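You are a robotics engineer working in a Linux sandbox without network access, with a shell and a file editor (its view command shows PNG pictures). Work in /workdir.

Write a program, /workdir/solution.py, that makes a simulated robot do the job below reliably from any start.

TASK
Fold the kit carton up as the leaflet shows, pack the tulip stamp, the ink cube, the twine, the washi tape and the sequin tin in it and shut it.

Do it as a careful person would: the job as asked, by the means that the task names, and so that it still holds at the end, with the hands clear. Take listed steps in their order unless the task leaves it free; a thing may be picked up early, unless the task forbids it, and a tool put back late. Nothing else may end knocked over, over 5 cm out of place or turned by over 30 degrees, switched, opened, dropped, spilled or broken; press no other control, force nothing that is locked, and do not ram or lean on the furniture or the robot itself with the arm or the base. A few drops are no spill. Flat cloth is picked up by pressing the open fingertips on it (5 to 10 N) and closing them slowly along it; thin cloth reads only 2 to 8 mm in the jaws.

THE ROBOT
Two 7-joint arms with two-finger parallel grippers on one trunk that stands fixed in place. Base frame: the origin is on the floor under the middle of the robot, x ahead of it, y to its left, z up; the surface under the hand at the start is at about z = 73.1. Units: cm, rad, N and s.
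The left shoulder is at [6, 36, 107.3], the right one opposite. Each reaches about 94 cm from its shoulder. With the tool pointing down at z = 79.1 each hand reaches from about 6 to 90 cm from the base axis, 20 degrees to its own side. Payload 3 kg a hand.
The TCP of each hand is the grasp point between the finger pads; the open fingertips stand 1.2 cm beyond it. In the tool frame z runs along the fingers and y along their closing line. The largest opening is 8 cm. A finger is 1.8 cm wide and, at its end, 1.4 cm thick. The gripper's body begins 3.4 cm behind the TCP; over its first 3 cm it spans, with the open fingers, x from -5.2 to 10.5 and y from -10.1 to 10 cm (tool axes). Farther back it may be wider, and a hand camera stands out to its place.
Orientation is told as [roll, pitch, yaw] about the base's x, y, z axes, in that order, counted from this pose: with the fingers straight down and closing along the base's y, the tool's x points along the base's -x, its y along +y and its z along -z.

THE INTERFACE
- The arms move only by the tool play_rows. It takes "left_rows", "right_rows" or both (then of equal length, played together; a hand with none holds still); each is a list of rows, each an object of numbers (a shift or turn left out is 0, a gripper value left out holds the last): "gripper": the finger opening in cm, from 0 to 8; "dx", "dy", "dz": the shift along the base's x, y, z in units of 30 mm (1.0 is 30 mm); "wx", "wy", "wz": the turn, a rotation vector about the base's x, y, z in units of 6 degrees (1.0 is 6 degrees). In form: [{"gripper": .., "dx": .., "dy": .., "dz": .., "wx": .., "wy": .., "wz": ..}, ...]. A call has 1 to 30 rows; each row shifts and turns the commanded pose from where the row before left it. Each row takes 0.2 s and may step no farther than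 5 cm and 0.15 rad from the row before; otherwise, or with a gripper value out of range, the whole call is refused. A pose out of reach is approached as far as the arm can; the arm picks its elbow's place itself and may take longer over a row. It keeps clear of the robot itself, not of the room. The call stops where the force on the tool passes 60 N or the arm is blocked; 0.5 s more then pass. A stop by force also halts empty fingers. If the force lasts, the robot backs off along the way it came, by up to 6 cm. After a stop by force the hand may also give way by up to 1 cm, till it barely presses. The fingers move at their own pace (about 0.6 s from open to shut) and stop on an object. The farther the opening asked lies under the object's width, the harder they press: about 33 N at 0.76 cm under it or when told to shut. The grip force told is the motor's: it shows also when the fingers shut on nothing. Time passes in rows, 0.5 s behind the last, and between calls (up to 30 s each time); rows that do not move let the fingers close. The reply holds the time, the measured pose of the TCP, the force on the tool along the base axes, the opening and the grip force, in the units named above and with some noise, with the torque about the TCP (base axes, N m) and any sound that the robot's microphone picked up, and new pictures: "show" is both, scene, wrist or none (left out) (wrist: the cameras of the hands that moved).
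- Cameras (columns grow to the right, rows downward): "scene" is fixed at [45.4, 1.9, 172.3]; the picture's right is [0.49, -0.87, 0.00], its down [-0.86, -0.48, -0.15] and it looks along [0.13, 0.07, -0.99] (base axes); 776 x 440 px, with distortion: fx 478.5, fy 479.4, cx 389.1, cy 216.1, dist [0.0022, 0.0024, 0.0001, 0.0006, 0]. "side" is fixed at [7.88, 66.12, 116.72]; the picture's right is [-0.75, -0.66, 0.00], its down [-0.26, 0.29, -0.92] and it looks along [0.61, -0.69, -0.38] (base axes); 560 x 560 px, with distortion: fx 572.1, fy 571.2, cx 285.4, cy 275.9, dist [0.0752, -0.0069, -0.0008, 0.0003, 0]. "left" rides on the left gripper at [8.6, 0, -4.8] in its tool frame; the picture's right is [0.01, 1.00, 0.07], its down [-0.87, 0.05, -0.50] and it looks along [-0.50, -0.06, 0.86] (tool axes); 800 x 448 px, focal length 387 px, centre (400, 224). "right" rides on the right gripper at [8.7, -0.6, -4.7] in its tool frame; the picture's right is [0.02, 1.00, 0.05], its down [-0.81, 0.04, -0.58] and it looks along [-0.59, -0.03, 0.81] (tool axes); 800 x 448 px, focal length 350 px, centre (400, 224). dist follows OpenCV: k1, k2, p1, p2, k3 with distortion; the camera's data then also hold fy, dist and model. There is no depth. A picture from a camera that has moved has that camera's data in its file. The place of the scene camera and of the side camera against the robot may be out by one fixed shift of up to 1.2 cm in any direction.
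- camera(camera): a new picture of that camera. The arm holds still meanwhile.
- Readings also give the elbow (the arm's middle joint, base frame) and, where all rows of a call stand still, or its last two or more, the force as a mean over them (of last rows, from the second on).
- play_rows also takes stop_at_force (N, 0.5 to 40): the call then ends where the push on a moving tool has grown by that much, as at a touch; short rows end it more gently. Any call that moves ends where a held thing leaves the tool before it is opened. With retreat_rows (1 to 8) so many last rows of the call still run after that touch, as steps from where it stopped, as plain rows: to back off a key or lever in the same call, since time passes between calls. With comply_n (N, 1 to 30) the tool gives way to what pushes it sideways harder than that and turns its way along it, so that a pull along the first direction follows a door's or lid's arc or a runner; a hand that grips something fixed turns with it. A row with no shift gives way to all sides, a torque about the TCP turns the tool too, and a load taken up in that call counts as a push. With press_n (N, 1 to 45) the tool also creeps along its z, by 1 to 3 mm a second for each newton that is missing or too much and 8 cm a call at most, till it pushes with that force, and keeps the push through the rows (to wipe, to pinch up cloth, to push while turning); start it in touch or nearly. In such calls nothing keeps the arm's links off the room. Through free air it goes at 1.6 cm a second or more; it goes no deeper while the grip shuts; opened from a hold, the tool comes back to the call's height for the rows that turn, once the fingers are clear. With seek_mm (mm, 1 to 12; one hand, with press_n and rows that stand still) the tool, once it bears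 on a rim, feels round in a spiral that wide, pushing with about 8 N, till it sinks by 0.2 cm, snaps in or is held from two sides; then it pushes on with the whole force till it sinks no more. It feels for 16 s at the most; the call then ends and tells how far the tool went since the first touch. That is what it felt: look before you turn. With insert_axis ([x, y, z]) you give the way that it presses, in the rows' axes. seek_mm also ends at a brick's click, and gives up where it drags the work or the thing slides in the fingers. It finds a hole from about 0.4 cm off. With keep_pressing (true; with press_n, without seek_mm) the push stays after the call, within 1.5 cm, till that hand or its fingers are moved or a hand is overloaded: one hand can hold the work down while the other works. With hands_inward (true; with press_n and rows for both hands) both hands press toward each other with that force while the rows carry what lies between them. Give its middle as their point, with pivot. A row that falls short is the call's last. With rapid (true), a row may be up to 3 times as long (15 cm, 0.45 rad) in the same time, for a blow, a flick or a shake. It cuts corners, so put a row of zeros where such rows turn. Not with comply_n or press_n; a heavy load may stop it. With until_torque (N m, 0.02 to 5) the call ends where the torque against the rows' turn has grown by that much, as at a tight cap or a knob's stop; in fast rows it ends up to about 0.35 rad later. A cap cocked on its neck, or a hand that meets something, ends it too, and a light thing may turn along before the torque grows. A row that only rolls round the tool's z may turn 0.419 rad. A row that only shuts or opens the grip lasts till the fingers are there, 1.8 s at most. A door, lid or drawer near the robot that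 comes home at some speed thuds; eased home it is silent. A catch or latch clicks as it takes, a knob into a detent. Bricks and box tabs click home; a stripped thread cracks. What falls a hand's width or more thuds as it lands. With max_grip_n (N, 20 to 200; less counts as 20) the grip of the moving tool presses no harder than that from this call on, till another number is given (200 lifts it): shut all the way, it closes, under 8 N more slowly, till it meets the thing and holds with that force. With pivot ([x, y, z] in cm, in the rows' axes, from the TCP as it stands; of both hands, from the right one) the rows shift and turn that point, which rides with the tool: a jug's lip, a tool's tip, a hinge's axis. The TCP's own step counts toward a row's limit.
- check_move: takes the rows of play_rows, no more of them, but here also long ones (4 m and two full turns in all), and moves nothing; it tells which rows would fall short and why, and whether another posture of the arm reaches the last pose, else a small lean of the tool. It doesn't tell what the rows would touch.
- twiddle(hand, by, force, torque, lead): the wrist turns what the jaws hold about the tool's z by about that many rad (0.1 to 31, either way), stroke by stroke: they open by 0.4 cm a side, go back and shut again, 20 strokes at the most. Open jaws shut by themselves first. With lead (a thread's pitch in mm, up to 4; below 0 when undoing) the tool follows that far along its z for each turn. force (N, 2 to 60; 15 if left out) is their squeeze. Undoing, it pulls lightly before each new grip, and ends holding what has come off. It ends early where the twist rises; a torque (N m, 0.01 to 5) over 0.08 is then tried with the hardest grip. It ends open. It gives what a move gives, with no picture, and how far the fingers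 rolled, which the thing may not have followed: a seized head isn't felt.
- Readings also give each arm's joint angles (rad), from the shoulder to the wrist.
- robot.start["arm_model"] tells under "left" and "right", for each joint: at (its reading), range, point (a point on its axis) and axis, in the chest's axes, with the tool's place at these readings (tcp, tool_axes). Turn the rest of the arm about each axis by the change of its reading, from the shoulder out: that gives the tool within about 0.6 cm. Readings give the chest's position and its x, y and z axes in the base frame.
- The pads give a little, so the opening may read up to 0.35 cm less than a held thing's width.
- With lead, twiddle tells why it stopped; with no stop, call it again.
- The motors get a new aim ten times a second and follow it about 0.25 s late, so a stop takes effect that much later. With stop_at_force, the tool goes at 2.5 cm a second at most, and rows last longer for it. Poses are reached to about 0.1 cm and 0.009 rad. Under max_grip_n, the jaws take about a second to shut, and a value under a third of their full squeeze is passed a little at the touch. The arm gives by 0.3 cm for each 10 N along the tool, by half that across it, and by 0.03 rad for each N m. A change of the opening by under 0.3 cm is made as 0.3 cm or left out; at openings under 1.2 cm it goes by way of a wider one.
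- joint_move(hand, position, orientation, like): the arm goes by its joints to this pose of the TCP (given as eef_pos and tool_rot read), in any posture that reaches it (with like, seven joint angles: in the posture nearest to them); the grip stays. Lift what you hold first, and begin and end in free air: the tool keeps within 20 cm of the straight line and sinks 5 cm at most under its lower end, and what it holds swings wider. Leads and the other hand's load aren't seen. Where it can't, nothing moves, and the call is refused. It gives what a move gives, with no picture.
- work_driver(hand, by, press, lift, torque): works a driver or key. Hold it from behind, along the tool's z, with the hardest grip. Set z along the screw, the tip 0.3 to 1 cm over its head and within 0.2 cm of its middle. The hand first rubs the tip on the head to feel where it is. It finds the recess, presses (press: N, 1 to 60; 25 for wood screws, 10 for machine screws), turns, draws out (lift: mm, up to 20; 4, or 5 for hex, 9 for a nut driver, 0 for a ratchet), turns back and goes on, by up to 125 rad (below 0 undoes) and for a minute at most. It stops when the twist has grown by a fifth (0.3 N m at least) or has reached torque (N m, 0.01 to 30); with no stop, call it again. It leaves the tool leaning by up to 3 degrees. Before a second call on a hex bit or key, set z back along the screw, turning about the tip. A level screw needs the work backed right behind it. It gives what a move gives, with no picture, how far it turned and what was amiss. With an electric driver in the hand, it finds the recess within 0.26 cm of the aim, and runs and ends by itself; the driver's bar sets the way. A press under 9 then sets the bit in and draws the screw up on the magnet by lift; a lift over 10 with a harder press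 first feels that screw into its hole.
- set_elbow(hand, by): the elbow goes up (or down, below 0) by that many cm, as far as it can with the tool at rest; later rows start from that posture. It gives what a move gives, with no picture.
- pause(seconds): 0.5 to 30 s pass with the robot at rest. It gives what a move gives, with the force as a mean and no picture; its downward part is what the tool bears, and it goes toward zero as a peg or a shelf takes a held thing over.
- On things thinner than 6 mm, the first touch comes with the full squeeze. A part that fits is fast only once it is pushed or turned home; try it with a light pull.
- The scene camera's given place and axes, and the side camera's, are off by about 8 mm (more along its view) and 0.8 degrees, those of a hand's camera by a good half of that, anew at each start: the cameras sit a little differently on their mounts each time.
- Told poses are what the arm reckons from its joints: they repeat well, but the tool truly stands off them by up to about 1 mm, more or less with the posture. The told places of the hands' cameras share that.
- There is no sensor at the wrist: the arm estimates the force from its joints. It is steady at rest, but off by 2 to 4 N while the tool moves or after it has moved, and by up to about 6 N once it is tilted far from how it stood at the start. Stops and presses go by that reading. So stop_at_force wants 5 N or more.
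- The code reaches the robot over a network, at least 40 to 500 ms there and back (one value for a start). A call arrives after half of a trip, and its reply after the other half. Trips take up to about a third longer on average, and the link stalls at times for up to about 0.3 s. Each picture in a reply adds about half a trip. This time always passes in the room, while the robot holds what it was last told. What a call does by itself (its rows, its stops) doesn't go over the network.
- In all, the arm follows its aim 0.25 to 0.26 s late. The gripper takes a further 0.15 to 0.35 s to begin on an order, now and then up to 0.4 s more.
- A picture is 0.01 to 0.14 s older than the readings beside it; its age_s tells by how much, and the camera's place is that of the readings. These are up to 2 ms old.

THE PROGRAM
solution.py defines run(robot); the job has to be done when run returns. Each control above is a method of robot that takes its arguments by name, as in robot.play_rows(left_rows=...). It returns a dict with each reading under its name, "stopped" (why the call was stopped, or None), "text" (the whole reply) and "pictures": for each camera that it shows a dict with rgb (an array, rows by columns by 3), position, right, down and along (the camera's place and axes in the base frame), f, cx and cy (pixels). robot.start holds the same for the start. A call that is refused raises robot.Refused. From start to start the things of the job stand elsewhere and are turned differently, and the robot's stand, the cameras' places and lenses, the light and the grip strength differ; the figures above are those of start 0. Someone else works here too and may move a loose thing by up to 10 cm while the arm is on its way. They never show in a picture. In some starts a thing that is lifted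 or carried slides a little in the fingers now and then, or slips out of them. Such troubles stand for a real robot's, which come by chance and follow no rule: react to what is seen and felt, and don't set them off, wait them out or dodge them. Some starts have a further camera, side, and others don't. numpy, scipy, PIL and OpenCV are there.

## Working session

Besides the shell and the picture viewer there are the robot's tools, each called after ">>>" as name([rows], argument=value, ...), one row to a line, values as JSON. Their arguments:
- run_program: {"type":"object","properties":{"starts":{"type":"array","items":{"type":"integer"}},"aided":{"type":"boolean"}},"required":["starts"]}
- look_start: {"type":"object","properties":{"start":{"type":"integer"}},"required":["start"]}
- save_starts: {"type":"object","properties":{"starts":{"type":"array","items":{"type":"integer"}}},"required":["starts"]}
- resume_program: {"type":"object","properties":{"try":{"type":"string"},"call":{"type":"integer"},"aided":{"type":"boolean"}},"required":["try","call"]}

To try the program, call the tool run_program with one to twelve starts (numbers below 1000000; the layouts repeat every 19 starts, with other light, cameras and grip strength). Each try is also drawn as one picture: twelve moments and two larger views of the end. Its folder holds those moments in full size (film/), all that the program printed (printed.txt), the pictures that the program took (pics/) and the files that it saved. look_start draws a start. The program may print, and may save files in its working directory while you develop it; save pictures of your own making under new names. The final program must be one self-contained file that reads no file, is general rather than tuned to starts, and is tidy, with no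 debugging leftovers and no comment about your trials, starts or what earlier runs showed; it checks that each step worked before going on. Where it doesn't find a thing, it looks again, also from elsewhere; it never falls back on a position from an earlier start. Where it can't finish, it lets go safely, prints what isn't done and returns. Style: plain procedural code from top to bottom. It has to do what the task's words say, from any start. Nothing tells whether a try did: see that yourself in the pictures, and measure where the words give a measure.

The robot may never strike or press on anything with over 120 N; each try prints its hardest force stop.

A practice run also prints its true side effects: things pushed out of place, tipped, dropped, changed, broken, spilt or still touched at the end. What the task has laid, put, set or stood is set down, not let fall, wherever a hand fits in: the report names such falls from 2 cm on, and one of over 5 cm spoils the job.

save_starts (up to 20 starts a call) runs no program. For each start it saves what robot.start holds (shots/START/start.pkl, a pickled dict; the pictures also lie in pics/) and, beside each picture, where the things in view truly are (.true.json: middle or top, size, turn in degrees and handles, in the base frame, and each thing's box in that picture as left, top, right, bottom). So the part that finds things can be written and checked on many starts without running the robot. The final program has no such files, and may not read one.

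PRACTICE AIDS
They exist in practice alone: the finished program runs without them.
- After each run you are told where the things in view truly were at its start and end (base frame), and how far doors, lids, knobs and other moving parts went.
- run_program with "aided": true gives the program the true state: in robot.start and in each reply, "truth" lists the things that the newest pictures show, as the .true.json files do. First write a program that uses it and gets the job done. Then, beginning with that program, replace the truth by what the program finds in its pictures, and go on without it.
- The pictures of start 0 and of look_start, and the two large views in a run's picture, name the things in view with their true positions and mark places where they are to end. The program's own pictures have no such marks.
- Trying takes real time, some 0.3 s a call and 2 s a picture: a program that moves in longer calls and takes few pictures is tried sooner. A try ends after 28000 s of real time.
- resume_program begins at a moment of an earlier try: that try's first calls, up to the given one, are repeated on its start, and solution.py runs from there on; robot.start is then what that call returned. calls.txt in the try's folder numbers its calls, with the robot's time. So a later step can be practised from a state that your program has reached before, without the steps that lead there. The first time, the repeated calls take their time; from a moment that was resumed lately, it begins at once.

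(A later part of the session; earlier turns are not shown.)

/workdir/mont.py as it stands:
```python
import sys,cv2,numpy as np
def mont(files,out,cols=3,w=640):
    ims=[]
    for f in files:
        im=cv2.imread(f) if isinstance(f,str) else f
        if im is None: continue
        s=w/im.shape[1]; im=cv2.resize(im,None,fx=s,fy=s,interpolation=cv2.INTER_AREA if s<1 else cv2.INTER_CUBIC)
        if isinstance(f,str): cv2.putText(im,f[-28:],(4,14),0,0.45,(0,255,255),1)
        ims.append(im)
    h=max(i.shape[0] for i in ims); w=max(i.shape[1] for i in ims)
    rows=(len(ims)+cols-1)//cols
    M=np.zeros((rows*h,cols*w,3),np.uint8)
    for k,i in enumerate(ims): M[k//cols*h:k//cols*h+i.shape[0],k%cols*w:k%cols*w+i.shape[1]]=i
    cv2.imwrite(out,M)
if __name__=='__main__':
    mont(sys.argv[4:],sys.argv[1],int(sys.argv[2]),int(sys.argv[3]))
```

>>> run_program(starts=[314,315,316,317,318,319,320,321,322,332], aided=false)

```text
start 314: the program ran to its end; ended at 1986 s after 736 calls; force stops 0; side effects: none; picture: runs/081_start314/film.png
truly, at the start (base frame, cm): kit carton middle [62.2, -15.5, 73.9], turned 2.0 degrees; tulip stamp middle [81.2, 10.5, 74.8], turned -124.0 degrees; kit carton inside top [62.2, -15.4, 74.1], turned 2.0 degrees; ink cube middle [89.6, 18.3, 74.7], turned 170.0 degrees; twine middle [80.8, -23.4, 74.8], turned -123.0 degrees; washi tape middle [83.3, -18.3, 74.6], turned -99.0 degrees; sequin tin middle [79.3, 17.9, 74.6], turned -111.0 degrees; kit carton left front ear middle [51.9, -27.1, 73.9], turned to -0.0 degrees (shut 90.0, open 0.0); kit carton front wall middle [62.6, -26.8, 73.9], turned to -0.0 degrees (shut 90.0, open 0.0); kit carton left side middle [51.5, -15.9, 73.9], turned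 to -0.0 degrees (shut 90.0, open 0.0); kit carton wall top middle [62.7, -29.6, 73.9], turned to -0.0 degrees (shut 90.0, open 0.0); model window wall middle [62.4, -42.5, 80.0], turned 9.0 degrees; kit carton inner wall middle [62.8, -32.5, 73.9], turned to -0.0 degrees (shut 90.0, open 0.0); kit carton left lid wing middle [51.8, 6.4, 73.9], turned to 0.0 degrees (shut 90.0, open 0.0); kit carton lid flap middle [61.1, 16.6, 73.9], turned to 0.0 degrees (shut 90.0, open 0.0); kit carton lid middle [61.5, 6.4, 73.9], turned to 0.0 degrees (shut 90.0, open 0.0)
truly, at the end (base frame, cm): kit carton middle [59.0, -8.3, 73.9], turned -1.0 degrees; tulip stamp middle [54.8, -8.5, 75.1], turned 89.0 degrees; kit carton inside top [59.0, -8.2, 74.1], turned -1.0 degrees; ink cube middle [59.4, -8.3, 75.0], turned 178.0 degrees; twine middle [63.6, -8.3, 75.1], turned -139.0 degrees; washi tape middle [59.1, -13.2, 74.9], turned -24.0 degrees; sequin tin middle [58.9, -3.5, 74.9], turned 158.0 degrees; model tulip middle [53.3, -49.3, 77.3], turned -81.0 degrees; model desk top middle [48.8, -59.9, 74.3], turned -86.0 degrees; model window wall middle [62.4, -42.5, 80.0], turned 9.0 degrees; model drawer unit middle [60.8, -58.1, 76.7], turned -53.0 degrees; model clock wall middle [66.5, -47.2, 80.0], turned 9.0 degrees; model book chest middle [44.2, -73.1, 75.3], turned -143.0 degrees; wall rack middle [60.4, -45.3, 75.1], turned -81.0 degrees; model drawer unit middle [71.7, -58.1, 76.7], turned -69.0 degrees
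truly, parts that move: kit carton left front ear turns from 90 (shut) to 0 (open) degrees: -0 at the start, -43.6 to 153.2 on the way, 89.6 at the end; kit carton front wall turns from 90 (shut) to 0 (open) degrees: -0 at the start, -0 to 91.1 on the way, 89.4 at the end; kit carton left side turns from 90 (shut) to 0 (open) degrees: -0 at the start, -0 to 150.5 on the way, 89.2 at the end; kit carton wall top turns from 90 (shut) to 0 (open) degrees: -0 at the start, -0 to 89.1 on the way, 87.6 at the end; kit carton inner wall turns from 90 (shut) to 0 (open) degrees: -0 at the start, -0 to 123.9 on the way, 91.6 at the end; kit carton left lid wing turns from 90 (shut) to 0 (open) degrees: 0 at the start, 0 to 160.7 on the way, 95.1 at the end; kit carton lid flap turns from 90 (shut) to 0 (open) degrees: 0 at the start, 0 to 100.1 on the way, 87.2 at the end; kit carton lid turns from 90 (shut) to 0 (open) degrees: 0 at the start, -2.7 to 92.5 on the way, 92.5 at the end
pack: the tulip stamp was not gripped
pack: stopped in row 7 (left hand): the held thing left the tool; the commanded pose is now the measured one
The carton is folded, packed and shut.

start 315: the program ran to its end; ended at 1939 s after 707 calls; force stops 0; side effects: none; picture: runs/081_start315/film.png
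truly, at the start (base frame, cm): kit carton middle [62.0, -15.2, 73.3], turned -22.0 degrees; tulip stamp middle [76.4, 23.5, 74.1], turned 86.0 degrees; kit carton inside top [62.0, -15.1, 73.4], turned -22.0 degrees; ink cube middle [87.9, 4.9, 74.1], turned -126.0 degrees; twine middle [79.3, -13.0, 74.2], turned -74.0 degrees; washi tape middle [76.0, -34.9, 74.0], turned -101.0 degrees; sequin tin middle [74.4, -26.8, 74.1], turned 152.0 degrees; model window wall middle [67.7, -42.4, 79.2], turned -19.0 degrees; model tulip middle [56.8, -44.1, 76.6], turned -109.0 degrees; kit carton wall top middle [56.7, -28.3, 73.3], turned to 0.0 degrees (shut 90.0, open 0.0); kit carton inner wall middle [55.6, -31.0, 73.3], turned to 0.0 degrees (shut 90.0, open 0.0); kit carton front wall middle [57.8, -25.7, 73.3], turned to 0.0 degrees (shut 90.0, open 0.0); kit carton right front ear middle [67.7, -29.7, 73.3], turned to 0.0 degrees (shut 90.0, open 0.0); model clock wall middle [69.1, -48.3, 79.2], turned -19.0 degrees; kit carton left front ear middle [47.8, -21.7, 73.3], turned to 0.0 degrees (shut 90.0, open 0.0); wall rack middle [64.7, -43.8, 74.4], turned -109.0 degrees
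truly, at the end (base frame, cm): kit carton middle [59.5, -8.0, 73.3], turned 0.0 degrees; tulip stamp middle [55.0, -7.8, 74.4], turned 179.0 degrees; kit carton inside top [59.5, -7.8, 73.4], turned 0.0 degrees; ink cube middle [59.8, -7.8, 74.4], turned 1.0 degrees; twine middle [63.8, -8.0, 74.5], turned -104.0 degrees; washi tape middle [59.3, -12.6, 74.3], turned -26.0 degrees; sequin tin middle [59.4, -2.7, 74.4], turned -133.0 degrees; model tulip middle [56.8, -44.1, 76.6], turned -109.0 degrees; model desk top middle [48.7, -61.8, 73.6], turned -69.0 degrees; model drawer unit middle [56.9, -60.9, 76.0], turned -66.0 degrees; model window wall middle [67.7, -42.4, 79.2], turned -19.0 degrees; model clock wall middle [69.1, -48.3, 79.2], turned -19.0 degrees; model book chest middle [48.5, -77.3, 74.8], turned -70.0 degrees; wall rack middle [64.7, -43.8, 74.4], turned -109.0 degrees
truly, parts that move: kit carton wall top turns from 90 (shut) to 0 (open) degrees: 0 at the start, 0 to 94.9 on the way, 89.7 at the end; kit carton inner wall turns from 90 (shut) to 0 (open) degrees: 0 at the start, 0 to 105.3 on the way, 89.5 at the end; kit carton front wall turns from 90 (shut) to 0 (open) degrees: 0 at the start, 0 to 91.1 on the way, 89.4 at the end; kit carton right front ear turns from 90 (shut) to 0 (open) degrees: 0 at the start, -51.1 to 150.1 on the way, 89.6 at the end; kit carton left front ear turns from 90 (shut) to 0 (open) degrees: 0 at the start, -27.9 to 152.8 on the way, 89.6 at the end; kit carton left back ear turns from 90 (shut) to 0 (open) degrees: -0 at the start, -27.9 to 153.9 on the way, 89.4 at the end; kit carton back wall turns from 90 (shut) to 0 (open) degrees: -0.1 at the start, -1.1 to 90.5 on the way, 87.5 at the end; kit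 carton left side turns from 90 (shut) to 0 (open) degrees: -0 at the start, -0 to 146.7 on the way, 89.7 at the end
The carton is folded, packed and shut.

start 316: the program ran to its end; ended at 1945 s after 704 calls; force stops 0; side effects: none; picture: runs/081_start316/film.png
truly, at the start (base frame, cm): kit carton middle [48.6, -9.0, 73.7], turned -5.0 degrees; tulip stamp middle [66.7, -0.7, 74.5], turned 62.0 degrees; kit carton inside top [48.6, -8.8, 73.8], turned -5.0 degrees; ink cube middle [68.5, -25.5, 74.5], turned -46.0 degrees; twine middle [73.1, -17.3, 74.6], turned 88.0 degrees; washi tape middle [78.7, -42.9, 74.4], turned -64.0 degrees; sequin tin middle [65.8, 10.1, 74.5], turned 70.0 degrees; kit carton back wall middle [49.5, 2.2, 73.7], turned to -0.0 degrees (shut 90.0, open 0.0); model window wall middle [55.3, -47.5, 79.7], turned 16.0 degrees; kit carton lid middle [50.4, 12.9, 73.7], turned to 0.0 degrees (shut 90.0, open 0.0); kit carton left back ear middle [38.9, 3.0, 73.7], turned to 0.0 degrees (shut 90.0, open 0.0); kit carton left lid wing middle [40.8, 14.0, 73.7], turned to 0.0 degrees (shut 90.0, open 0.0); kit carton right back ear middle [60.2, 1.3, 73.7], turned to 0.0 degrees (shut 90.0, open 0.0); kit carton right lid wing middle [60.1, 12.4, 73.7], turned to 0.0 degrees (shut 90.0, open 0.0); model clock wall middle [59.9, -51.6, 79.7], turned 16.0 degrees; kit carton lid flap middle [51.2, 23.1, 73.7], turned to 0.0 degrees (shut 90.0, open 0.0)
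truly, at the end (base frame, cm): kit carton middle [52.2, -8.2, 73.7], turned 0.0 degrees; tulip stamp middle [47.8, -8.0, 74.8], turned 0.0 degrees; kit carton inside top [52.2, -8.0, 73.8], turned 0.0 degrees; ink cube middle [52.5, -8.0, 74.8], turned -91.0 degrees; twine middle [57.0, -8.0, 74.9], turned 73.0 degrees; washi tape middle [52.2, -12.6, 74.7], turned 26.0 degrees; sequin tin middle [52.2, -3.0, 74.8], turned 25.0 degrees; model tulip middle [47.1, -55.2, 77.1], turned -74.0 degrees; model window wall middle [55.3, -47.5, 79.7], turned 16.0 degrees; model clock wall middle [59.9, -51.6, 79.7], turned 16.0 degrees; wall rack middle [53.7, -50.4, 74.8], turned -74.0 degrees; model drawer unit middle [52.0, -67.5, 76.5], turned -98.0 degrees; model desk top middle [39.8, -68.9, 74.0], turned -105.0 degrees; model drawer unit middle [61.9, -63.2, 76.5], turned -65.0 degrees
truly, parts that move: kit carton back wall turns from 90 (shut) to 0 (open) degrees: -0 at the start, -0.8 to 90.5 on the way, 87.5 at the end; kit carton lid turns from 90 (shut) to 0 (open) degrees: 0 at the start, -3.1 to 92.3 on the way, 92.3 at the end; kit carton left back ear turns from 90 (shut) to 0 (open) degrees: 0 at the start, -62.2 to 151.6 on the way, 89.5 at the end; kit carton left lid wing turns from 90 (shut) to 0 (open) degrees: 0 at the start, 0 to 163.4 on the way, 97.3 at the end; kit carton right back ear turns from 90 (shut) to 0 (open) degrees: 0 at the start, -60.3 to 151.5 on the way, 89.5 at the end; kit carton right lid wing turns from 90 (shut) to 0 (open) degrees: 0 at the start, 0 to 162.2 on the way, 96.6 at the end; kit carton lid flap turns from 90 (shut) to 0 (open) degrees: 0 at the start, 0 to 102.9 on the way, 87.3 at the end; kit carton inner wall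 turns from 90 (shut) to 0 (open) degrees: 0 at the start, 0 to 100.1 on the way, 88.1 at the end
pack: the ink cube was not gripped
The carton is folded, packed and shut.

start 317: the program ran to its end; ended at 1226 s after 489 calls; force stops 0; side effects: none; picture: runs/081_start317/film.png
truly, at the start (base frame, cm): kit carton middle [57.2, -1.3, 73.4], turned -9.0 degrees; tulip stamp middle [81.4, 0.3, 74.3], turned 153.0 degrees; kit carton inside top [57.3, -1.1, 73.6], turned -9.0 degrees; ink cube middle [78.8, 13.1, 74.2], turned -39.0 degrees; twine middle [71.6, -18.4, 74.3], turned -81.0 degrees; washi tape middle [80.9, -32.5, 74.1], turned 16.0 degrees; sequin tin middle [77.4, -5.0, 74.2], turned -159.0 degrees; kit carton lid middle [60.6, 20.4, 73.4], turned to 0.0 degrees (shut 90.0, open 0.0); kit carton left lid wing middle [51.0, 22.2, 73.4], turned to 0.0 degrees (shut 90.0, open 0.0); kit carton lid flap middle [62.1, 30.5, 73.4], turned to 0.0 degrees (shut 90.0, open 0.0); kit carton right lid wing middle [70.2, 19.3, 73.4], turned to 0.0 degrees (shut 90.0, open 0.0); kit carton back wall middle [58.9, 9.8, 73.4], turned to -0.0 degrees (shut 90.0, open 0.0); kit carton left back ear middle [48.4, 11.4, 73.4], turned to 0.0 degrees (shut 90.0, open 0.0); model window wall middle [62.9, -45.0, 79.6], turned -15.0 degrees; kit carton right back ear middle [69.5, 8.2, 73.4], turned to 0.0 degrees (shut 90.0, open 0.0); model tulip middle [51.6, -47.4, 76.9], turned -105.0 degrees
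truly, at the end (base frame, cm): kit carton middle [56.7, -5.9, 73.4], turned -2.0 degrees; tulip stamp middle [80.5, 21.3, 74.3], turned 169.0 degrees; kit carton inside top [56.7, -5.8, 73.6], turned -2.0 degrees; ink cube middle [78.8, 13.1, 74.2], turned -39.0 degrees; twine middle [76.9, -18.6, 74.3], turned -96.0 degrees; washi tape middle [80.9, -32.5, 74.1], turned 16.0 degrees; sequin tin middle [76.9, -4.7, 74.2], turned -175.0 degrees; kit carton inner wall middle [56.2, -16.3, 79.9], turned to 77.9 degrees (shut 90.0, open 0.0); kit carton wall top middle [56.2, -17.9, 77.8], turned to 2.9 degrees (shut 90.0, open 0.0); kit carton front wall middle [56.2, -16.1, 75.5], turned to 52.9 degrees (shut 90.0, open 0.0); kit carton left front ear middle [50.9, -14.0, 76.2], turned to 90.6 degrees (shut 90.0, open 0.0); kit carton right front ear middle [61.7, -14.3, 76.1], turned to 92.5 degrees (shut 90.0, open 0.0); kit carton lid middle [57.5, 16.0, 73.4], turned to 0.0 degrees (shut 90.0, open 0.0); kit carton left side middle [48.4, -5.6, 76.0], turned to 86.5 degrees (shut 90.0, open 0.0); kit carton left back ear middle [51.5, 2.6, 76.2], turned to 90.4 degrees (shut 90.0, open 0.0); kit carton back wall middle [57.1, 5.3, 73.4], turned to -0.0 degrees (shut 90.0, open 0.0)
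truly, parts that move: kit carton lid turns from 90 (shut) to 0 (open) degrees: 0 at the start, 0 to 10.1 on the way, 0 at the end; kit carton left lid wing turns from 90 (shut) to 0 (open) degrees: 0 at the start, 0 to 0.2 on the way, 0.2 at the end; kit carton lid flap turns from 90 (shut) to 0 (open) degrees: 0 at the start, 0 to 0.4 on the way, 0.4 at the end; kit carton right lid wing turns from 90 (shut) to 0 (open) degrees: 0 at the start, 0 to 0.2 on the way, 0.2 at the end; kit carton back wall turns from 90 (shut) to 0 (open) degrees: -0 at the start, -13 to 1.1 on the way, -0 at the end; kit carton left back ear turns from 90 (shut) to 0 (open) degrees: 0 at the start, -59 to 152.3 on the way, 90.4 at the end; kit carton right back ear turns from 90 (shut) to 0 (open) degrees: 0 at the start, -53.3 to 153.2 on the way, 91 at the end; kit carton inner wall turns from 90 (shut) to 0 (open) degrees: 0 at the start, 0 to 131.9 on the way, 77.9 at the end
lock_front: the tabs did not click
lock_front: the tabs did not click
lock_front: the tabs did not click
lock_front: the tabs did not click
lock_front: the tabs did not click
lock_front: the tabs did not click
Not done: lock_front, raise_back, fold_wings, fold_flap, raise_back, pack, shut

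start 318: the program ran to its end; ended at 1979 s after 687 calls; force stops 0; side effects: none; picture: runs/081_start318/film.png
truly, at the start (base frame, cm): kit carton middle [56.4, -1.9, 72.9], turned -24.0 degrees; tulip stamp middle [71.8, -24.0, 73.8], turned -68.0 degrees; kit carton inside top [56.4, -1.7, 73.1], turned -24.0 degrees; ink cube middle [75.3, 19.5, 74.0], turned -163.0 degrees; twine middle [82.5, 30.5, 73.8], turned 109.0 degrees; washi tape middle [73.6, 7.7, 74.0], turned -146.0 degrees; sequin tin middle [79.5, -4.3, 73.6], turned -112.0 degrees; model window wall middle [70.3, -32.4, 79.2], turned -9.0 degrees; kit carton right front ear middle [61.5, -16.5, 72.9], turned to 0.0 degrees (shut 90.0, open 0.0); model tulip middle [59.2, -36.1, 76.4], turned -99.0 degrees; model clock wall middle [72.8, -38.3, 79.2], turned -9.0 degrees; kit carton right side middle [66.1, -6.3, 72.9], turned to -0.0 degrees (shut 90.0, open 0.0); kit carton wall top middle [50.6, -14.7, 72.9], turned to -0.0 degrees (shut 90.0, open 0.0); kit carton front wall middle [51.7, -12.1, 72.9], turned to -0.0 degrees (shut 90.0, open 0.0); kit carton left lid wing middle [56.7, 22.4, 72.9], turned to 0.0 degrees (shut 90.0, open 0.0); kit carton inner wall middle [49.4, -17.3, 72.9], turned to -0.0 degrees (shut 90.0, open 0.0)
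truly, at the end (base frame, cm): kit carton middle [55.3, -2.1, 72.9], turned 0.0 degrees; tulip stamp middle [51.1, -1.7, 74.1], turned 0.0 degrees; kit carton inside top [55.3, -1.9, 73.1], turned 0.0 degrees; ink cube middle [55.6, -1.7, 74.0], turned -179.0 degrees; twine middle [59.8, -1.9, 74.1], turned 153.0 degrees; washi tape middle [55.5, -6.9, 74.0], turned -176.0 degrees; sequin tin middle [55.4, 3.4, 73.9], turned -52.0 degrees; model desk top middle [54.7, -53.9, 73.3], turned -101.0 degrees; model tulip middle [59.2, -36.1, 76.4], turned -99.0 degrees; model drawer unit middle [66.3, -51.4, 75.8], turned -127.0 degrees; model book chest middle [57.9, -72.6, 74.4], turned -129.0 degrees; model clock wall middle [72.8, -38.3, 79.2], turned -9.0 degrees; model window wall middle [70.3, -32.4, 79.2], turned -9.0 degrees
truly, parts that move: kit carton right front ear turns from 90 (shut) to 0 (open) degrees: 0 at the start, -28.3 to 150.2 on the way, 89.6 at the end; kit carton right side turns from 90 (shut) to 0 (open) degrees: -0 at the start, -0 to 146.9 on the way, 89.2 at the end; kit carton wall top turns from 90 (shut) to 0 (open) degrees: -0 at the start, -0 to 89 on the way, 87.7 at the end; kit carton front wall turns from 90 (shut) to 0 (open) degrees: -0 at the start, -0 to 91.3 on the way, 89.4 at the end; kit carton left lid wing turns from 90 (shut) to 0 (open) degrees: 0 at the start, 0 to 161.7 on the way, 96.1 at the end; kit carton inner wall turns from 90 (shut) to 0 (open) degrees: -0 at the start, -0 to 122.7 on the way, 91.5 at the end; kit carton left back ear turns from 90 (shut) to 0 (open) degrees: 0 at the start, -53.7 to 149.9 on the way, 89.4 at the end; kit carton back wall turns from 90 (shut) to 0 (open) degrees: -0 at the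 start, -2.2 to 90.5 on the way, 87.4 at the end
The carton is folded, packed and shut.

start 319: the program ran to its end; ended at 5168 s after 1086 calls; force stops 0; side effects: none; picture: runs/081_start319/film.png
truly, at the start (base frame, cm): kit carton middle [60.9, -8.4, 73.0], turned -10.0 degrees; tulip stamp middle [73.7, 23.8, 74.1], turned 10.0 degrees; kit carton inside top [60.9, -8.3, 73.1], turned -10.0 degrees; ink cube middle [72.1, 16.2, 74.1], turned 84.0 degrees; twine middle [75.7, -20.3, 73.8], turned -6.0 degrees; washi tape middle [80.2, 3.7, 73.7], turned -167.0 degrees; sequin tin middle [80.4, -3.1, 73.8], turned 9.0 degrees; kit carton lid flap middle [66.6, 23.2, 73.0], turned to -0.0 degrees (shut 90.0, open 0.0); kit carton left front ear middle [48.4, -17.6, 73.0], turned to -0.0 degrees (shut 90.0, open 0.0); kit carton lid middle [64.8, 13.1, 73.0], turned to 0.0 degrees (shut 90.0, open 0.0); kit carton left lid wing middle [55.3, 15.2, 73.0], turned to 0.0 degrees (shut 90.0, open 0.0); model tulip middle [56.4, -39.0, 76.4], turned -94.0 degrees; kit carton inner wall middle [57.9, -25.1, 73.0], turned to 0.0 degrees (shut 90.0, open 0.0); kit carton wall top middle [58.4, -22.3, 73.0], turned to 0.0 degrees (shut 90.0, open 0.0); kit carton front wall middle [58.9, -19.5, 73.0], turned to -0.0 degrees (shut 90.0, open 0.0); kit carton right lid wing middle [74.4, 11.7, 73.0], turned to 0.0 degrees (shut 90.0, open 0.0)
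truly, at the end (base frame, cm): 
truly, parts that move: kit carton lid flap turns from 90 (shut) to 0 (open) degrees: -0 at the start, -0 to -0 on the way, 0 at the end; kit carton left front ear turns from 90 (shut) to 0 (open) degrees: -0 at the start, -0 to -0 on the way, 0 at the end; kit carton lid turns from 90 (shut) to 0 (open) degrees: 0 at the start, 0 to 0 on the way, -0 at the end; kit carton left lid wing turns from 90 (shut) to 0 (open) degrees: 0 at the start, 0 to 0 on the way, 0 at the end; kit carton inner wall turns from 90 (shut) to 0 (open) degrees: 0 at the start, 0 to 0 on the way, -0 at the end; kit carton wall top turns from 90 (shut) to 0 (open) degrees: 0 at the start, 0 to 0 on the way, -0 at the end; kit carton front wall turns from 90 (shut) to 0 (open) degrees: -0 at the start, -0 to -0 on the way, -0 at the end; kit carton right lid wing turns from 90 (shut) to 0 (open) degrees: 0 at the start, 0 to 0 on the way, 0 at the end
lay_out: stopped in row 6 (right hand): the held thing left the tool; the commanded pose is now the measured one
lay_out: the sequin tin was not seen clearly
lay_out: the sequin tin was not seen clearly
lay_out: the sequin tin was not seen clearly
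lay_out: the sequin tin was not seen clearly
lay_out: the sequin tin was not seen clearly
lay_out: the sequin tin was not seen clearly
lay_out: the sequin tin was not seen clearly
lay_out: the sequin tin was not seen clearly
lay_out: the sequin tin was not seen clearly
lay_out: the sequin tin was not seen clearly
lay_out: the sequin tin was not seen clearly
lay_out: the sequin tin was not seen clearly
lay_out: the sequin tin was not seen clearly
lay_out: the sequin tin was not seen clearly
Not done: lay_out, raise_sides, fold_front_ears, fold_back_ears, raise_front, lock_front, raise_back, fold_wings, fold_flap, raise_back, pack, shut

start 320: the program ran to its end; ended at 2229 s after 748 calls; force stops 0; side effects: none; picture: runs/081_start320/film.png
truly, at the start (base frame, cm): kit carton middle [61.0, 16.9, 72.5], turned -171.0 degrees; tulip stamp middle [79.0, -2.0, 73.3], turned -133.0 degrees; kit carton inside top [61.0, 16.7, 72.6], turned -171.0 degrees; ink cube middle [77.2, 16.4, 73.3], turned -179.0 degrees; twine middle [78.2, 25.9, 73.3], turned -143.0 degrees; washi tape middle [84.1, -16.2, 73.2], turned -7.0 degrees; sequin tin middle [77.2, 32.3, 73.2], turned -99.0 degrees; kit carton right front ear middle [48.6, 26.3, 72.5], turned to 0.2 degrees (shut 90.0, open 0.0); kit carton inner wall middle [58.2, 33.6, 72.5], turned to -0.0 degrees (shut 90.0, open 0.0); kit carton wall top middle [58.7, 30.8, 72.5], turned to -0.0 degrees (shut 90.0, open 0.0); kit carton front wall middle [59.2, 28.0, 72.5], turned to 0.0 degrees (shut 90.0, open 0.0); kit carton right lid wing middle [55.0, -6.6, 72.5], turned to 0.0 degrees (shut 90.0, open 0.0); kit carton right back ear middle [52.2, 4.1, 72.5], turned to -0.0 degrees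 (shut 90.0, open 0.0); kit carton right side middle [50.4, 15.2, 72.5], turned to -0.0 degrees (shut 90.0, open 0.0); kit carton lid middle [64.5, -4.7, 72.5], turned to 0.1 degrees (shut 90.0, open 0.0); kit carton left front ear middle [69.7, 29.7, 72.5], turned to 0.0 degrees (shut 90.0, open 0.0)
truly, at the end (base frame, cm): kit carton middle [54.0, -6.6, 72.5], turned 0.0 degrees; tulip stamp middle [49.7, -6.3, 73.6], turned -180.0 degrees; kit carton inside top [54.0, -6.5, 72.6], turned 0.0 degrees; ink cube middle [54.3, -6.0, 73.6], turned 180.0 degrees; twine middle [58.7, -6.1, 73.6], turned -128.0 degrees; washi tape middle [54.2, -11.0, 73.5], turned 68.0 degrees; sequin tin middle [54.1, -1.4, 73.5], turned -145.0 degrees; model tulip middle [60.1, -41.0, 76.0], turned -56.0 degrees; model desk top middle [58.5, -53.7, 72.8], turned -112.0 degrees; model book chest middle [57.4, -70.9, 74.0], turned -90.0 degrees; model drawer unit middle [69.0, -53.9, 75.2], turned -112.0 degrees; model window wall middle [65.7, -30.7, 78.8], turned 34.0 degrees; wall rack middle [65.0, -34.2, 73.7], turned -56.0 degrees
truly, parts that move: kit carton right front ear turns from 90 (shut) to 0 (open) degrees: 0.2 at the start, -59.6 to 152.5 on the way, 89.6 at the end; kit carton inner wall turns from 90 (shut) to 0 (open) degrees: -0 at the start, -0 to 109.1 on the way, 88.1 at the end; kit carton wall top turns from 90 (shut) to 0 (open) degrees: -0 at the start, -0 to 97.4 on the way, 91.1 at the end; kit carton front wall turns from 90 (shut) to 0 (open) degrees: 0 at the start, -0.1 to 90.6 on the way, 89.4 at the end; kit carton right lid wing turns from 90 (shut) to 0 (open) degrees: 0 at the start, 0 to 162.1 on the way, 96.1 at the end; kit carton right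 back ear turns from 90 (shut) to 0 (open) degrees: -0 at the start, -61.4 to 150.3 on the way, 89.5 at the end; kit carton right side turns from 90 (shut) to 0 (open) degrees: -0 at the start, -0 to 155.5 on the way, 90 at the end; kit carton lid turns from 90 (shut) to 0 (open) degrees: 0.1 at the start, -2 to 92.1 on the way, 92.1 at the end
The carton is folded, packed and shut.

start 321: the program ran to its end; ended at 16963 s after 3143 calls; force stops 0; side effects: none; picture: runs/081_start321/film.png
truly, at the start (base frame, cm): kit carton middle [59.1, -3.4, 73.7], turned 37.0 degrees; tulip stamp middle [83.1, 6.8, 74.6], turned 166.0 degrees; kit carton inside top [59.0, -3.3, 73.9], turned 37.0 degrees; ink cube middle [80.4, -4.9, 74.6], turned 170.0 degrees; twine middle [74.9, 26.5, 74.6], turned -70.0 degrees; washi tape middle [81.8, -14.4, 74.4], turned -175.0 degrees; sequin tin middle [77.0, 19.8, 74.5], turned -107.0 degrees; kit carton left front ear middle [57.3, -18.8, 73.7], turned to -0.0 degrees (shut 90.0, open 0.0); kit carton inner wall middle [69.3, -17.0, 73.7], turned to -0.0 degrees (shut 90.0, open 0.0); model window wall middle [73.0, -40.3, 79.7], turned -12.0 degrees; model tulip middle [62.3, -43.4, 77.1], turned -102.0 degrees; kit carton wall top middle [67.6, -14.7, 73.7], turned to -0.0 degrees (shut 90.0, open 0.0); kit carton front wall middle [65.8, -12.4, 73.7], turned to -0.0 degrees (shut 90.0, open 0.0); kit carton right lid wing middle [53.4, 20.2, 73.7], turned to 0.0 degrees (shut 90.0, open 0.0); kit carton left side middle [50.5, -9.8, 73.7], turned to 0.0 degrees (shut 90.0, open 0.0); wall rack middle [70.2, -42.1, 74.9], turned -102.0 degrees
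truly, at the end (base frame, cm): kit carton middle [55.4, -6.5, 73.7], turned 0.0 degrees; tulip stamp middle [78.1, 5.5, 74.6], turned 180.0 degrees; kit carton inside top [55.4, -6.3, 73.9], turned 0.0 degrees; ink cube middle [77.5, -20.9, 75.5], turned -172.0 degrees; twine middle [77.9, 27.9, 74.6], turned -57.0 degrees; washi tape middle [81.8, -14.4, 74.4], turned -175.0 degrees; sequin tin middle [77.0, 19.8, 74.5], turned -107.0 degrees; model desk top middle [46.6, -61.8, 74.1], turned -79.0 degrees; model drawer unit middle [57.8, -50.2, 76.5], turned -63.0 degrees; model tulip middle [62.3, -43.4, 77.1], turned -102.0 degrees; model book chest middle [53.2, -70.8, 75.2], turned -132.0 degrees; kit carton lid flap middle [55.4, 18.1, 89.7], turned to 58.4 degrees (shut 90.0, open 0.0); model window wall middle [73.0, -40.3, 79.7], turned -12.0 degrees; model clock wall middle [75.2, -46.0, 79.7], turned -12.0 degrees; wall rack middle [70.2, -42.1, 74.9], turned -102.0 degrees
truly, parts that move: kit carton left front ear turns from 90 (shut) to 0 (open) degrees: -0 at the start, -59.7 to 154.3 on the way, 89.6 at the end; kit carton inner wall turns from 90 (shut) to 0 (open) degrees: -0 at the start, -0 to 110.5 on the way, 88.9 at the end; kit carton wall top turns from 90 (shut) to 0 (open) degrees: -0 at the start, -0 to 96.8 on the way, 90.3 at the end; kit carton front wall turns from 90 (shut) to 0 (open) degrees: -0 at the start, -0 to 90.6 on the way, 89.4 at the end; kit carton right lid wing turns from 90 (shut) to 0 (open) degrees: 0 at the start, 0 to 160.7 on the way, 95.9 at the end; kit carton left side turns from 90 (shut) to 0 (open) degrees: 0 at the start, 0 to 155.3 on the way, 89.9 at the end; kit carton lid flap turns from 90 (shut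) to 0 (open) degrees: 0 at the start, 0 to 100.1 on the way, 58.4 at the end; kit carton lid turns from 90 (shut) to 0 (open) degrees: -0 at the start, -2.5 to 12.3 on the way, -0.1 at the end
pack: stopped in row 4 (right hand): the held thing left the tool; the commanded pose is now the measured one
pack: the ink cube was not seen clearly
pack: the ink cube was not seen clearly
pack: the ink cube was not seen clearly
pack: the ink cube was not seen clearly
pack: the ink cube was not seen clearly
pack: the ink cube was not seen clearly
pack: the ink cube was not seen clearly
pack: the ink cube was not seen clearly
pack: the ink cube was not seen clearly
pack: the ink cube was not seen clearly
pack: the ink cube was not seen clearly
pack: the ink cube was not seen clearly
pack: the ink cube was not seen clearly
pack: the ink cube was not seen clearly
Not done: pack, shut

start 322: the program ran to its end; ended at 1762 s after 710 calls; force stops 0; side effects: none; picture: runs/081_start322/film.png
truly, at the start (base frame, cm): kit carton middle [48.1, 4.8, 72.8], turned -5.0 degrees; tulip stamp middle [65.4, 16.1, 73.7], turned 58.0 degrees; kit carton inside top [48.1, 5.0, 73.0], turned -5.0 degrees; ink cube middle [67.5, 8.2, 73.6], turned -33.0 degrees; twine middle [70.2, -3.5, 73.7], turned -40.0 degrees; washi tape middle [63.4, -19.6, 73.6], turned -125.0 degrees; sequin tin middle [73.9, 14.5, 73.6], turned 107.0 degrees; model clock wall middle [57.6, -34.4, 79.0], turned 48.0 degrees; model window wall middle [51.3, -33.3, 79.0], turned 48.0 degrees; kit carton lid middle [50.1, 26.7, 72.8], turned to 0.1 degrees (shut 90.0, open 0.0); kit carton right front ear middle [57.7, -7.3, 72.8], turned to 0.0 degrees (shut 90.0, open 0.0); kit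 carton back wall middle [49.1, 16.0, 72.8], turned to -0.1 degrees (shut 90.0, open 0.0); kit carton left lid wing middle [40.5, 27.9, 72.8], turned to 0.0 degrees (shut 90.0, open 0.0); kit carton right lid wing middle [59.8, 26.1, 72.8], turned to 0.0 degrees (shut 90.0, open 0.0); kit carton lid flap middle [51.0, 36.9, 72.8], turned to -0.0 degrees (shut 90.0, open 0.0); kit carton left back ear middle [38.5, 16.9, 72.8], turned to -0.0 degrees (shut 90.0, open 0.0)
truly, at the end (base frame, cm): kit carton middle [52.1, -1.6, 72.8], turned 0.0 degrees; tulip stamp middle [47.8, -1.4, 74.0], turned -2.0 degrees; kit carton inside top [52.1, -1.4, 73.0], turned 0.0 degrees; ink cube middle [52.5, -1.5, 73.9], turned -2.0 degrees; twine middle [56.6, -1.3, 74.0], turned -25.0 degrees; washi tape middle [52.1, -6.4, 73.9], turned -80.0 degrees; sequin tin middle [52.1, 3.1, 73.9], turned 46.0 degrees; model tulip middle [48.4, -44.4, 76.3], turned -42.0 degrees; model drawer unit middle [51.5, -52.5, 75.6], turned -67.0 degrees; model desk top middle [37.5, -53.5, 73.2], turned -121.0 degrees; model window wall middle [51.3, -33.3, 79.0], turned 48.0 degrees; model clock wall middle [57.6, -34.4, 79.0], turned 48.0 degrees; model drawer unit middle [59.4, -45.3, 75.6], turned -85.0 degrees; model book chest middle [38.5, -70.1, 74.3], turned -82.0 degrees; wall rack middle [51.5, -36.7, 74.0], turned -42.0 degrees; model floor middle [56.3, -70.9, 73.5], turned -80.0 degrees
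truly, parts that move: kit carton lid turns from 90 (shut) to 0 (open) degrees: 0.1 at the start, -1.7 to 92.3 on the way, 92.3 at the end; kit carton right front ear turns from 90 (shut) to 0 (open) degrees: 0 at the start, -57.9 to 152.6 on the way, 89.6 at the end; kit carton back wall turns from 90 (shut) to 0 (open) degrees: -0.1 at the start, -1.8 to 90.5 on the way, 87.5 at the end; kit carton left lid wing turns from 90 (shut) to 0 (open) degrees: 0 at the start, 0 to 163.9 on the way, 96.2 at the end; kit carton right lid wing turns from 90 (shut) to 0 (open) degrees: 0 at the start, 0 to 163.8 on the way, 96.1 at the end; kit carton lid flap turns from 90 (shut) to 0 (open) degrees: -0 at the start, -0 to 99.8 on the way, 87.3 at the end; kit carton left back ear turns from 90 (shut) to 0 (open) degrees: -0 at the start, -59.4 to 150 on the way, 89.4 at the end; kit carton inner wall turns from 90 (shut) to 0 (open) degrees: 0 at the start, 0 to 123.6 on the way, 90.7 at the end
pack: the tulip stamp was not gripped
The carton is folded, packed and shut.

start 332: the program ran to its end; ended at 1779 s after 710 calls; force stops 0; side effects: none; picture: runs/081_start332/film.png
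truly, at the start (base frame, cm): kit carton middle [60.9, -11.0, 72.8], turned 0.0 degrees; tulip stamp middle [89.4, 19.6, 73.7], turned 104.0 degrees; kit carton inside top [60.9, -10.9, 73.0], turned 0.0 degrees; ink cube middle [84.4, -5.1, 73.6], turned 10.0 degrees; twine middle [70.4, 25.3, 73.6], turned 79.0 degrees; washi tape middle [84.1, -31.5, 73.6], turned -56.0 degrees; sequin tin middle [79.7, 4.6, 73.6], turned 43.0 degrees; kit carton lid flap middle [61.2, 21.1, 72.8], turned to 0.0 degrees (shut 90.0, open 0.0); kit carton lid middle [61.1, 10.9, 72.8], turned to 0.0 degrees (shut 90.0, open 0.0); model window wall middle [61.0, -42.1, 79.1], turned -12.0 degrees; kit carton right lid wing middle [70.8, 11.1, 72.8], turned to 0.0 degrees (shut 90.0, open 0.0); kit carton wall top middle [60.8, -25.1, 72.8], turned to -0.0 degrees (shut 90.0, open 0.0); kit carton inner wall middle [60.7, -28.0, 72.8], turned to -0.0 degrees (shut 90.0, open 0.0); kit carton front wall middle [60.8, -22.3, 72.8], turned to -0.0 degrees (shut 90.0, open 0.0); kit carton left lid wing middle [51.4, 11.3, 72.8], turned to 0.0 degrees (shut 90.0, open 0.0); kit carton left front ear middle [50.1, -22.2, 72.8], turned to -0.0 degrees (shut 90.0, open 0.0)
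truly, at the end (base frame, cm): kit carton middle [59.0, -8.1, 72.8], turned 0.0 degrees; tulip stamp middle [54.8, -8.0, 74.0], turned 180.0 degrees; kit carton inside top [59.0, -8.0, 73.0], turned 0.0 degrees; ink cube middle [59.4, -8.2, 73.9], turned 0.0 degrees; twine middle [63.7, -8.3, 73.9], turned 109.0 degrees; washi tape middle [59.0, -12.9, 73.9], turned 34.0 degrees; sequin tin middle [58.9, -3.1, 73.9], turned -37.0 degrees; model tulip middle [49.9, -45.3, 76.3], turned -102.0 degrees; model desk top middle [50.6, -56.4, 73.2], turned -97.0 degrees; model window wall middle [61.0, -42.1, 79.1], turned -12.0 degrees; model drawer unit middle [57.9, -55.1, 75.5], turned -91.0 degrees; model clock wall middle [63.3, -48.1, 79.1], turned -12.0 degrees; model book chest middle [48.4, -68.9, 74.3], turned -99.0 degrees; wall rack middle [58.1, -44.0, 74.0], turned -102.0 degrees; model drawer unit middle [64.9, -58.3, 75.5], turned -49.0 degrees
truly, parts that move: kit carton lid flap turns from 90 (shut) to 0 (open) degrees: 0 at the start, 0 to 100.4 on the way, 87.8 at the end; kit carton lid turns from 90 (shut) to 0 (open) degrees: 0 at the start, -3.1 to 91.8 on the way, 91.8 at the end; kit carton right lid wing turns from 90 (shut) to 0 (open) degrees: 0 at the start, 0 to 161.2 on the way, 95.1 at the end; kit carton wall top turns from 90 (shut) to 0 (open) degrees: -0 at the start, -0 to 89.5 on the way, 89.1 at the end; kit carton inner wall turns from 90 (shut) to 0 (open) degrees: -0 at the start, -0 to 108.6 on the way, 90.1 at the end; kit carton front wall turns from 90 (shut) to 0 (open) degrees: -0 at the start, -0 to 90.6 on the way, 89.4 at the end; kit carton left lid wing turns from 90 (shut) to 0 (open) degrees: 0 at the start, 0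 to 163.8 on the way, 96.6 at the end; kit carton left front ear turns from 90 (shut) to 0 (open) degrees: -0 at the start, -59.6 to 153.6 on the way, 89.6 at the end
pack: stopped in row 7 (right hand): the held thing left the tool; the commanded pose is now the measured one
pack: stopped in row 6 (left hand): the held thing left the tool; the commanded pose is now the measured one
The carton is folded, packed and shut.
```

```bash
cd /workdir; diff runs/081_start319/solution.py solution.py && echo same; ls runs/081_start319/pics/*.png | xargs -n1 basename 2>/dev/null | sort -n | sed -n 12,80p | tr '\n' ' '; echo; echo; ls runs/081_start321/pics/*.png | xargs -n1 basename 2>/dev/null | sort -n | sed -n 110,190p | tr '\n' ' '; echo; echo;  ls runs/081_start317/pics/*.png | xargs -n1 basename 2>/dev/null | sort -n | sed -n 60,190p | tr '\n' ' '
```

```text
same
025_right.png 029_right.png 035_left.png 039_right.png 041_scene.png 044_left.png 045_scene.png 050_left.png 051_scene.png 055_left.png 056_scene.png 059_left.png 078_left.png 079_scene.png 081_left.png 101_left.png 102_scene.png 104_left.png 124_left.png 125_scene.png 127_left.png 131_right.png 133_scene.png 136_right.png 148_left.png 149_scene.png 151_left.png 154_right.png 157_scene.png 160_right.png 176_left.png 177_scene.png 179_left.png 182_right.png 185_scene.png 188_left.png 192_left.png 195_right.png 198_scene.png 201_left.png 205_left.png 208_right.png 211_scene.png 213_left.png 218_left.png 221_right.png 223_scene.png 225_left.png 230_left.png 233_right.png 235_scene.png 237_left.png 242_left.png 245_right.png 247_scene.png 249_left.png 250_scene.png 252_left.png 255_right.png 257_scene.png 259_left.png 264_left.png 267_right.png 269_scene.png 271_left.png 275_left.png 280_right.png 282_scene.png 284_left.png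 

423_left.png 424_scene.png 434_left.png 435_scene.png 439_left.png 440_scene.png 448_left.png 449_scene.png 456_left.png 457_scene.png 466_left.png 467_scene.png 476_left.png 477_scene.png 484_left.png 485_scene.png 488_right.png 489_scene.png 494_left.png 495_scene.png 506_left.png 507_scene.png 508_left.png 509_scene.png 514_left.png 515_scene.png 517_right.png 518_scene.png 534_right.png 535_scene.png 541_left.png 542_scene.png 544_right.png 555_left.png 556_scene.png 558_left.png 561_right.png 563_scene.png 565_left.png 568_right.png 570_scene.png 572_left.png 575_right.png 577_scene.png 579_left.png 582_right.png 584_scene.png 586_right.png 590_left.png 593_right.png 595_scene.png 597_left.png 600_right.png 602_scene.png 604_left.png 607_right.png 609_scene.png 611_left.png 614_right.png 616_scene.png 618_right.png 622_left.png 625_right.png 627_scene.png 629_left.png 632_right.png 634_scene.png 636_left.png 639_right.png 641_scene.png 643_left.png 646_right.png 648_scene.png 650_right.png 654_left.png 657_right.png 659_scene.png 661_left.png 664_right.png 666_scene.png 668_left.png 

214_scene.png 223_right.png 224_scene.png 230_left.png 231_scene.png 234_right.png 235_scene.png 238_left.png 239_scene.png 245_left.png 246_scene.png 255_left.png 256_scene.png 262_left.png 263_scene.png 266_right.png 267_scene.png 271_right.png 272_scene.png 280_right.png 281_scene.png 289_right.png 290_scene.png 295_left.png 296_scene.png 299_right.png 300_scene.png 303_right.png 304_scene.png 337_left.png 338_scene.png 341_right.png 342_scene.png 345_right.png 346_scene.png 376_left.png 377_scene.png 380_right.png 381_scene.png 384_right.png 385_scene.png 416_left.png 417_scene.png 420_right.png 421_scene.png 424_right.png 425_scene.png 455_left.png 456_scene.png 459_right.png 460_scene.png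 463_right.png 464_scene.png 494_left.png 495_scene.png 498_right.png 499_scene.png 502_right.png 503_scene.png 
```

View /workdir/runs/081_start319/film.png

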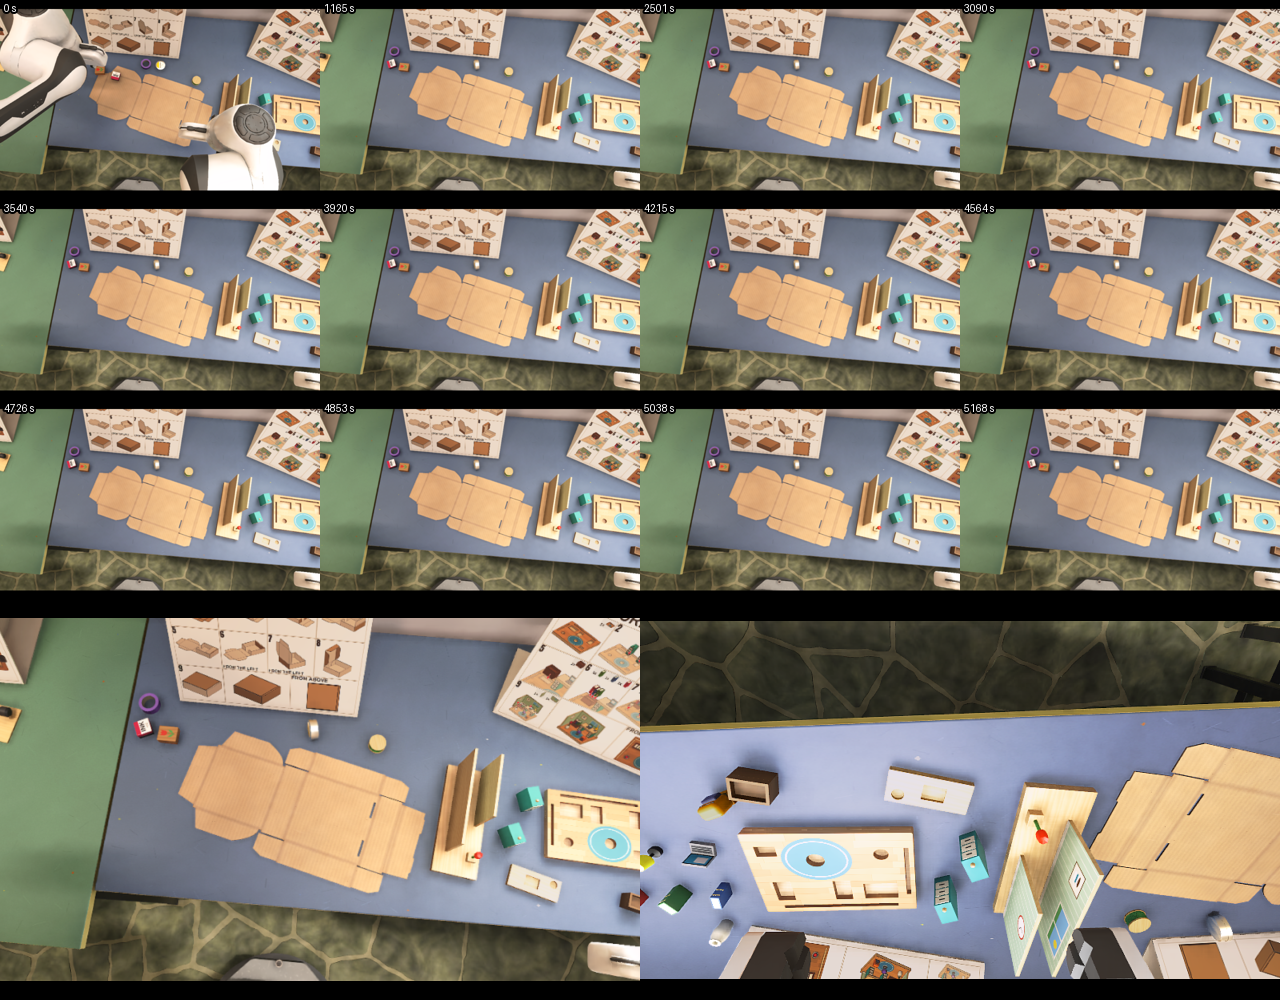

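```bash
cd /workdir && A=runs/081_start319/pics; B=runs/081_start321/pics; C=runs/081_start317/pics; python3 mont.py v/a.png 3 640 $A/160_right.png $A/179_left.png $A/188_left.png $B/556_scene.png $B/561_right.png $B/586_right.png $C/303_right.png $C/345_right.png $C/502_right.png; sed -n 268,325p runs/081_start317/calls.txt | tr '\n' ';'; for s in 314 315 316 317 318 319 320 321 322 332; do stat -c '%n %y' runs/081_start$s/calls.txt; done
```

```text
268 726.9 s play_rows;269 729.5 s play_rows;270 729.7 s camera;271 730.0 s camera;272 731.6 s play_rows;273 738.3 s play_rows;274 744.2 s play_rows;275 746.8 s play_rows;276 749.3 s play_rows;277 753.8 s play_rows;278 754.7 s play_rows;279 756.4 s play_rows;280 758.6 s play_rows;281 760.3 s play_rows;282 761.6 s play_rows;283 763.1 s play_rows;284 765.4 s play_rows;285 767.1 s play_rows;286 768.4 s play_rows;287 769.9 s play_rows;288 772.2 s play_rows;289 773.9 s play_rows;290 775.1 s play_rows;291 776.6 s play_rows;292 778.9 s play_rows;293 780.6 s play_rows;294 781.9 s play_rows;295 784.6 s pause;296 788.2 s play_rows;297 791.0 s play_rows;298 793.7 s play_rows;299 795.6 s play_rows;300 800.3 s play_rows;301 802.2 s play_rows;302 806.9 s play_rows;303 807.1 s camera;304 807.4 s camera;305 814.8 s play_rows;306 820.2 s play_rows;307 820.4 s camera;308 820.7 s camera;309 823.0 s play_rows;310 825.7 s play_rows;311 825.9 s camera;312 826.2 s camera;313 828.2 s play_rows;314 834.9 s play_rows;315 836.2 s play_rows;316 840.1 s play_rows;317 841.6 s play_rows;318 843.9 s play_rows;319 845.6 s play_rows;320 846.9 s play_rows;321 848.3 s play_rows;322 850.6 s play_rows;323 852.3 s play_rows;324 853.6 s play_rows;325 855.8 s play_rows;runs/081_start314/calls.txt 1970-01-01 00:00:00.000000000 +0000
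runs/081_start315/calls.txt 1970-01-01 00:00:00.000000000 +0000
runs/081_start316/calls.txt 1970-01-01 00:00:00.000000000 +0000
runs/081_start317/calls.txt 1970-01-01 00:00:00.000000000 +0000
runs/081_start318/calls.txt 1970-01-01 00:00:00.000000000 +0000
runs/081_start319/calls.txt 1970-01-01 00:00:00.000000000 +0000
runs/081_start320/calls.txt 1970-01-01 00:00:00.000000000 +0000
runs/081_start321/calls.txt 1970-01-01 00:00:00.000000000 +0000
runs/081_start322/calls.txt 1970-01-01 00:00:00.000000000 +0000
runs/081_start332/calls.txt 1970-01-01 00:00:00.000000000 +0000
```

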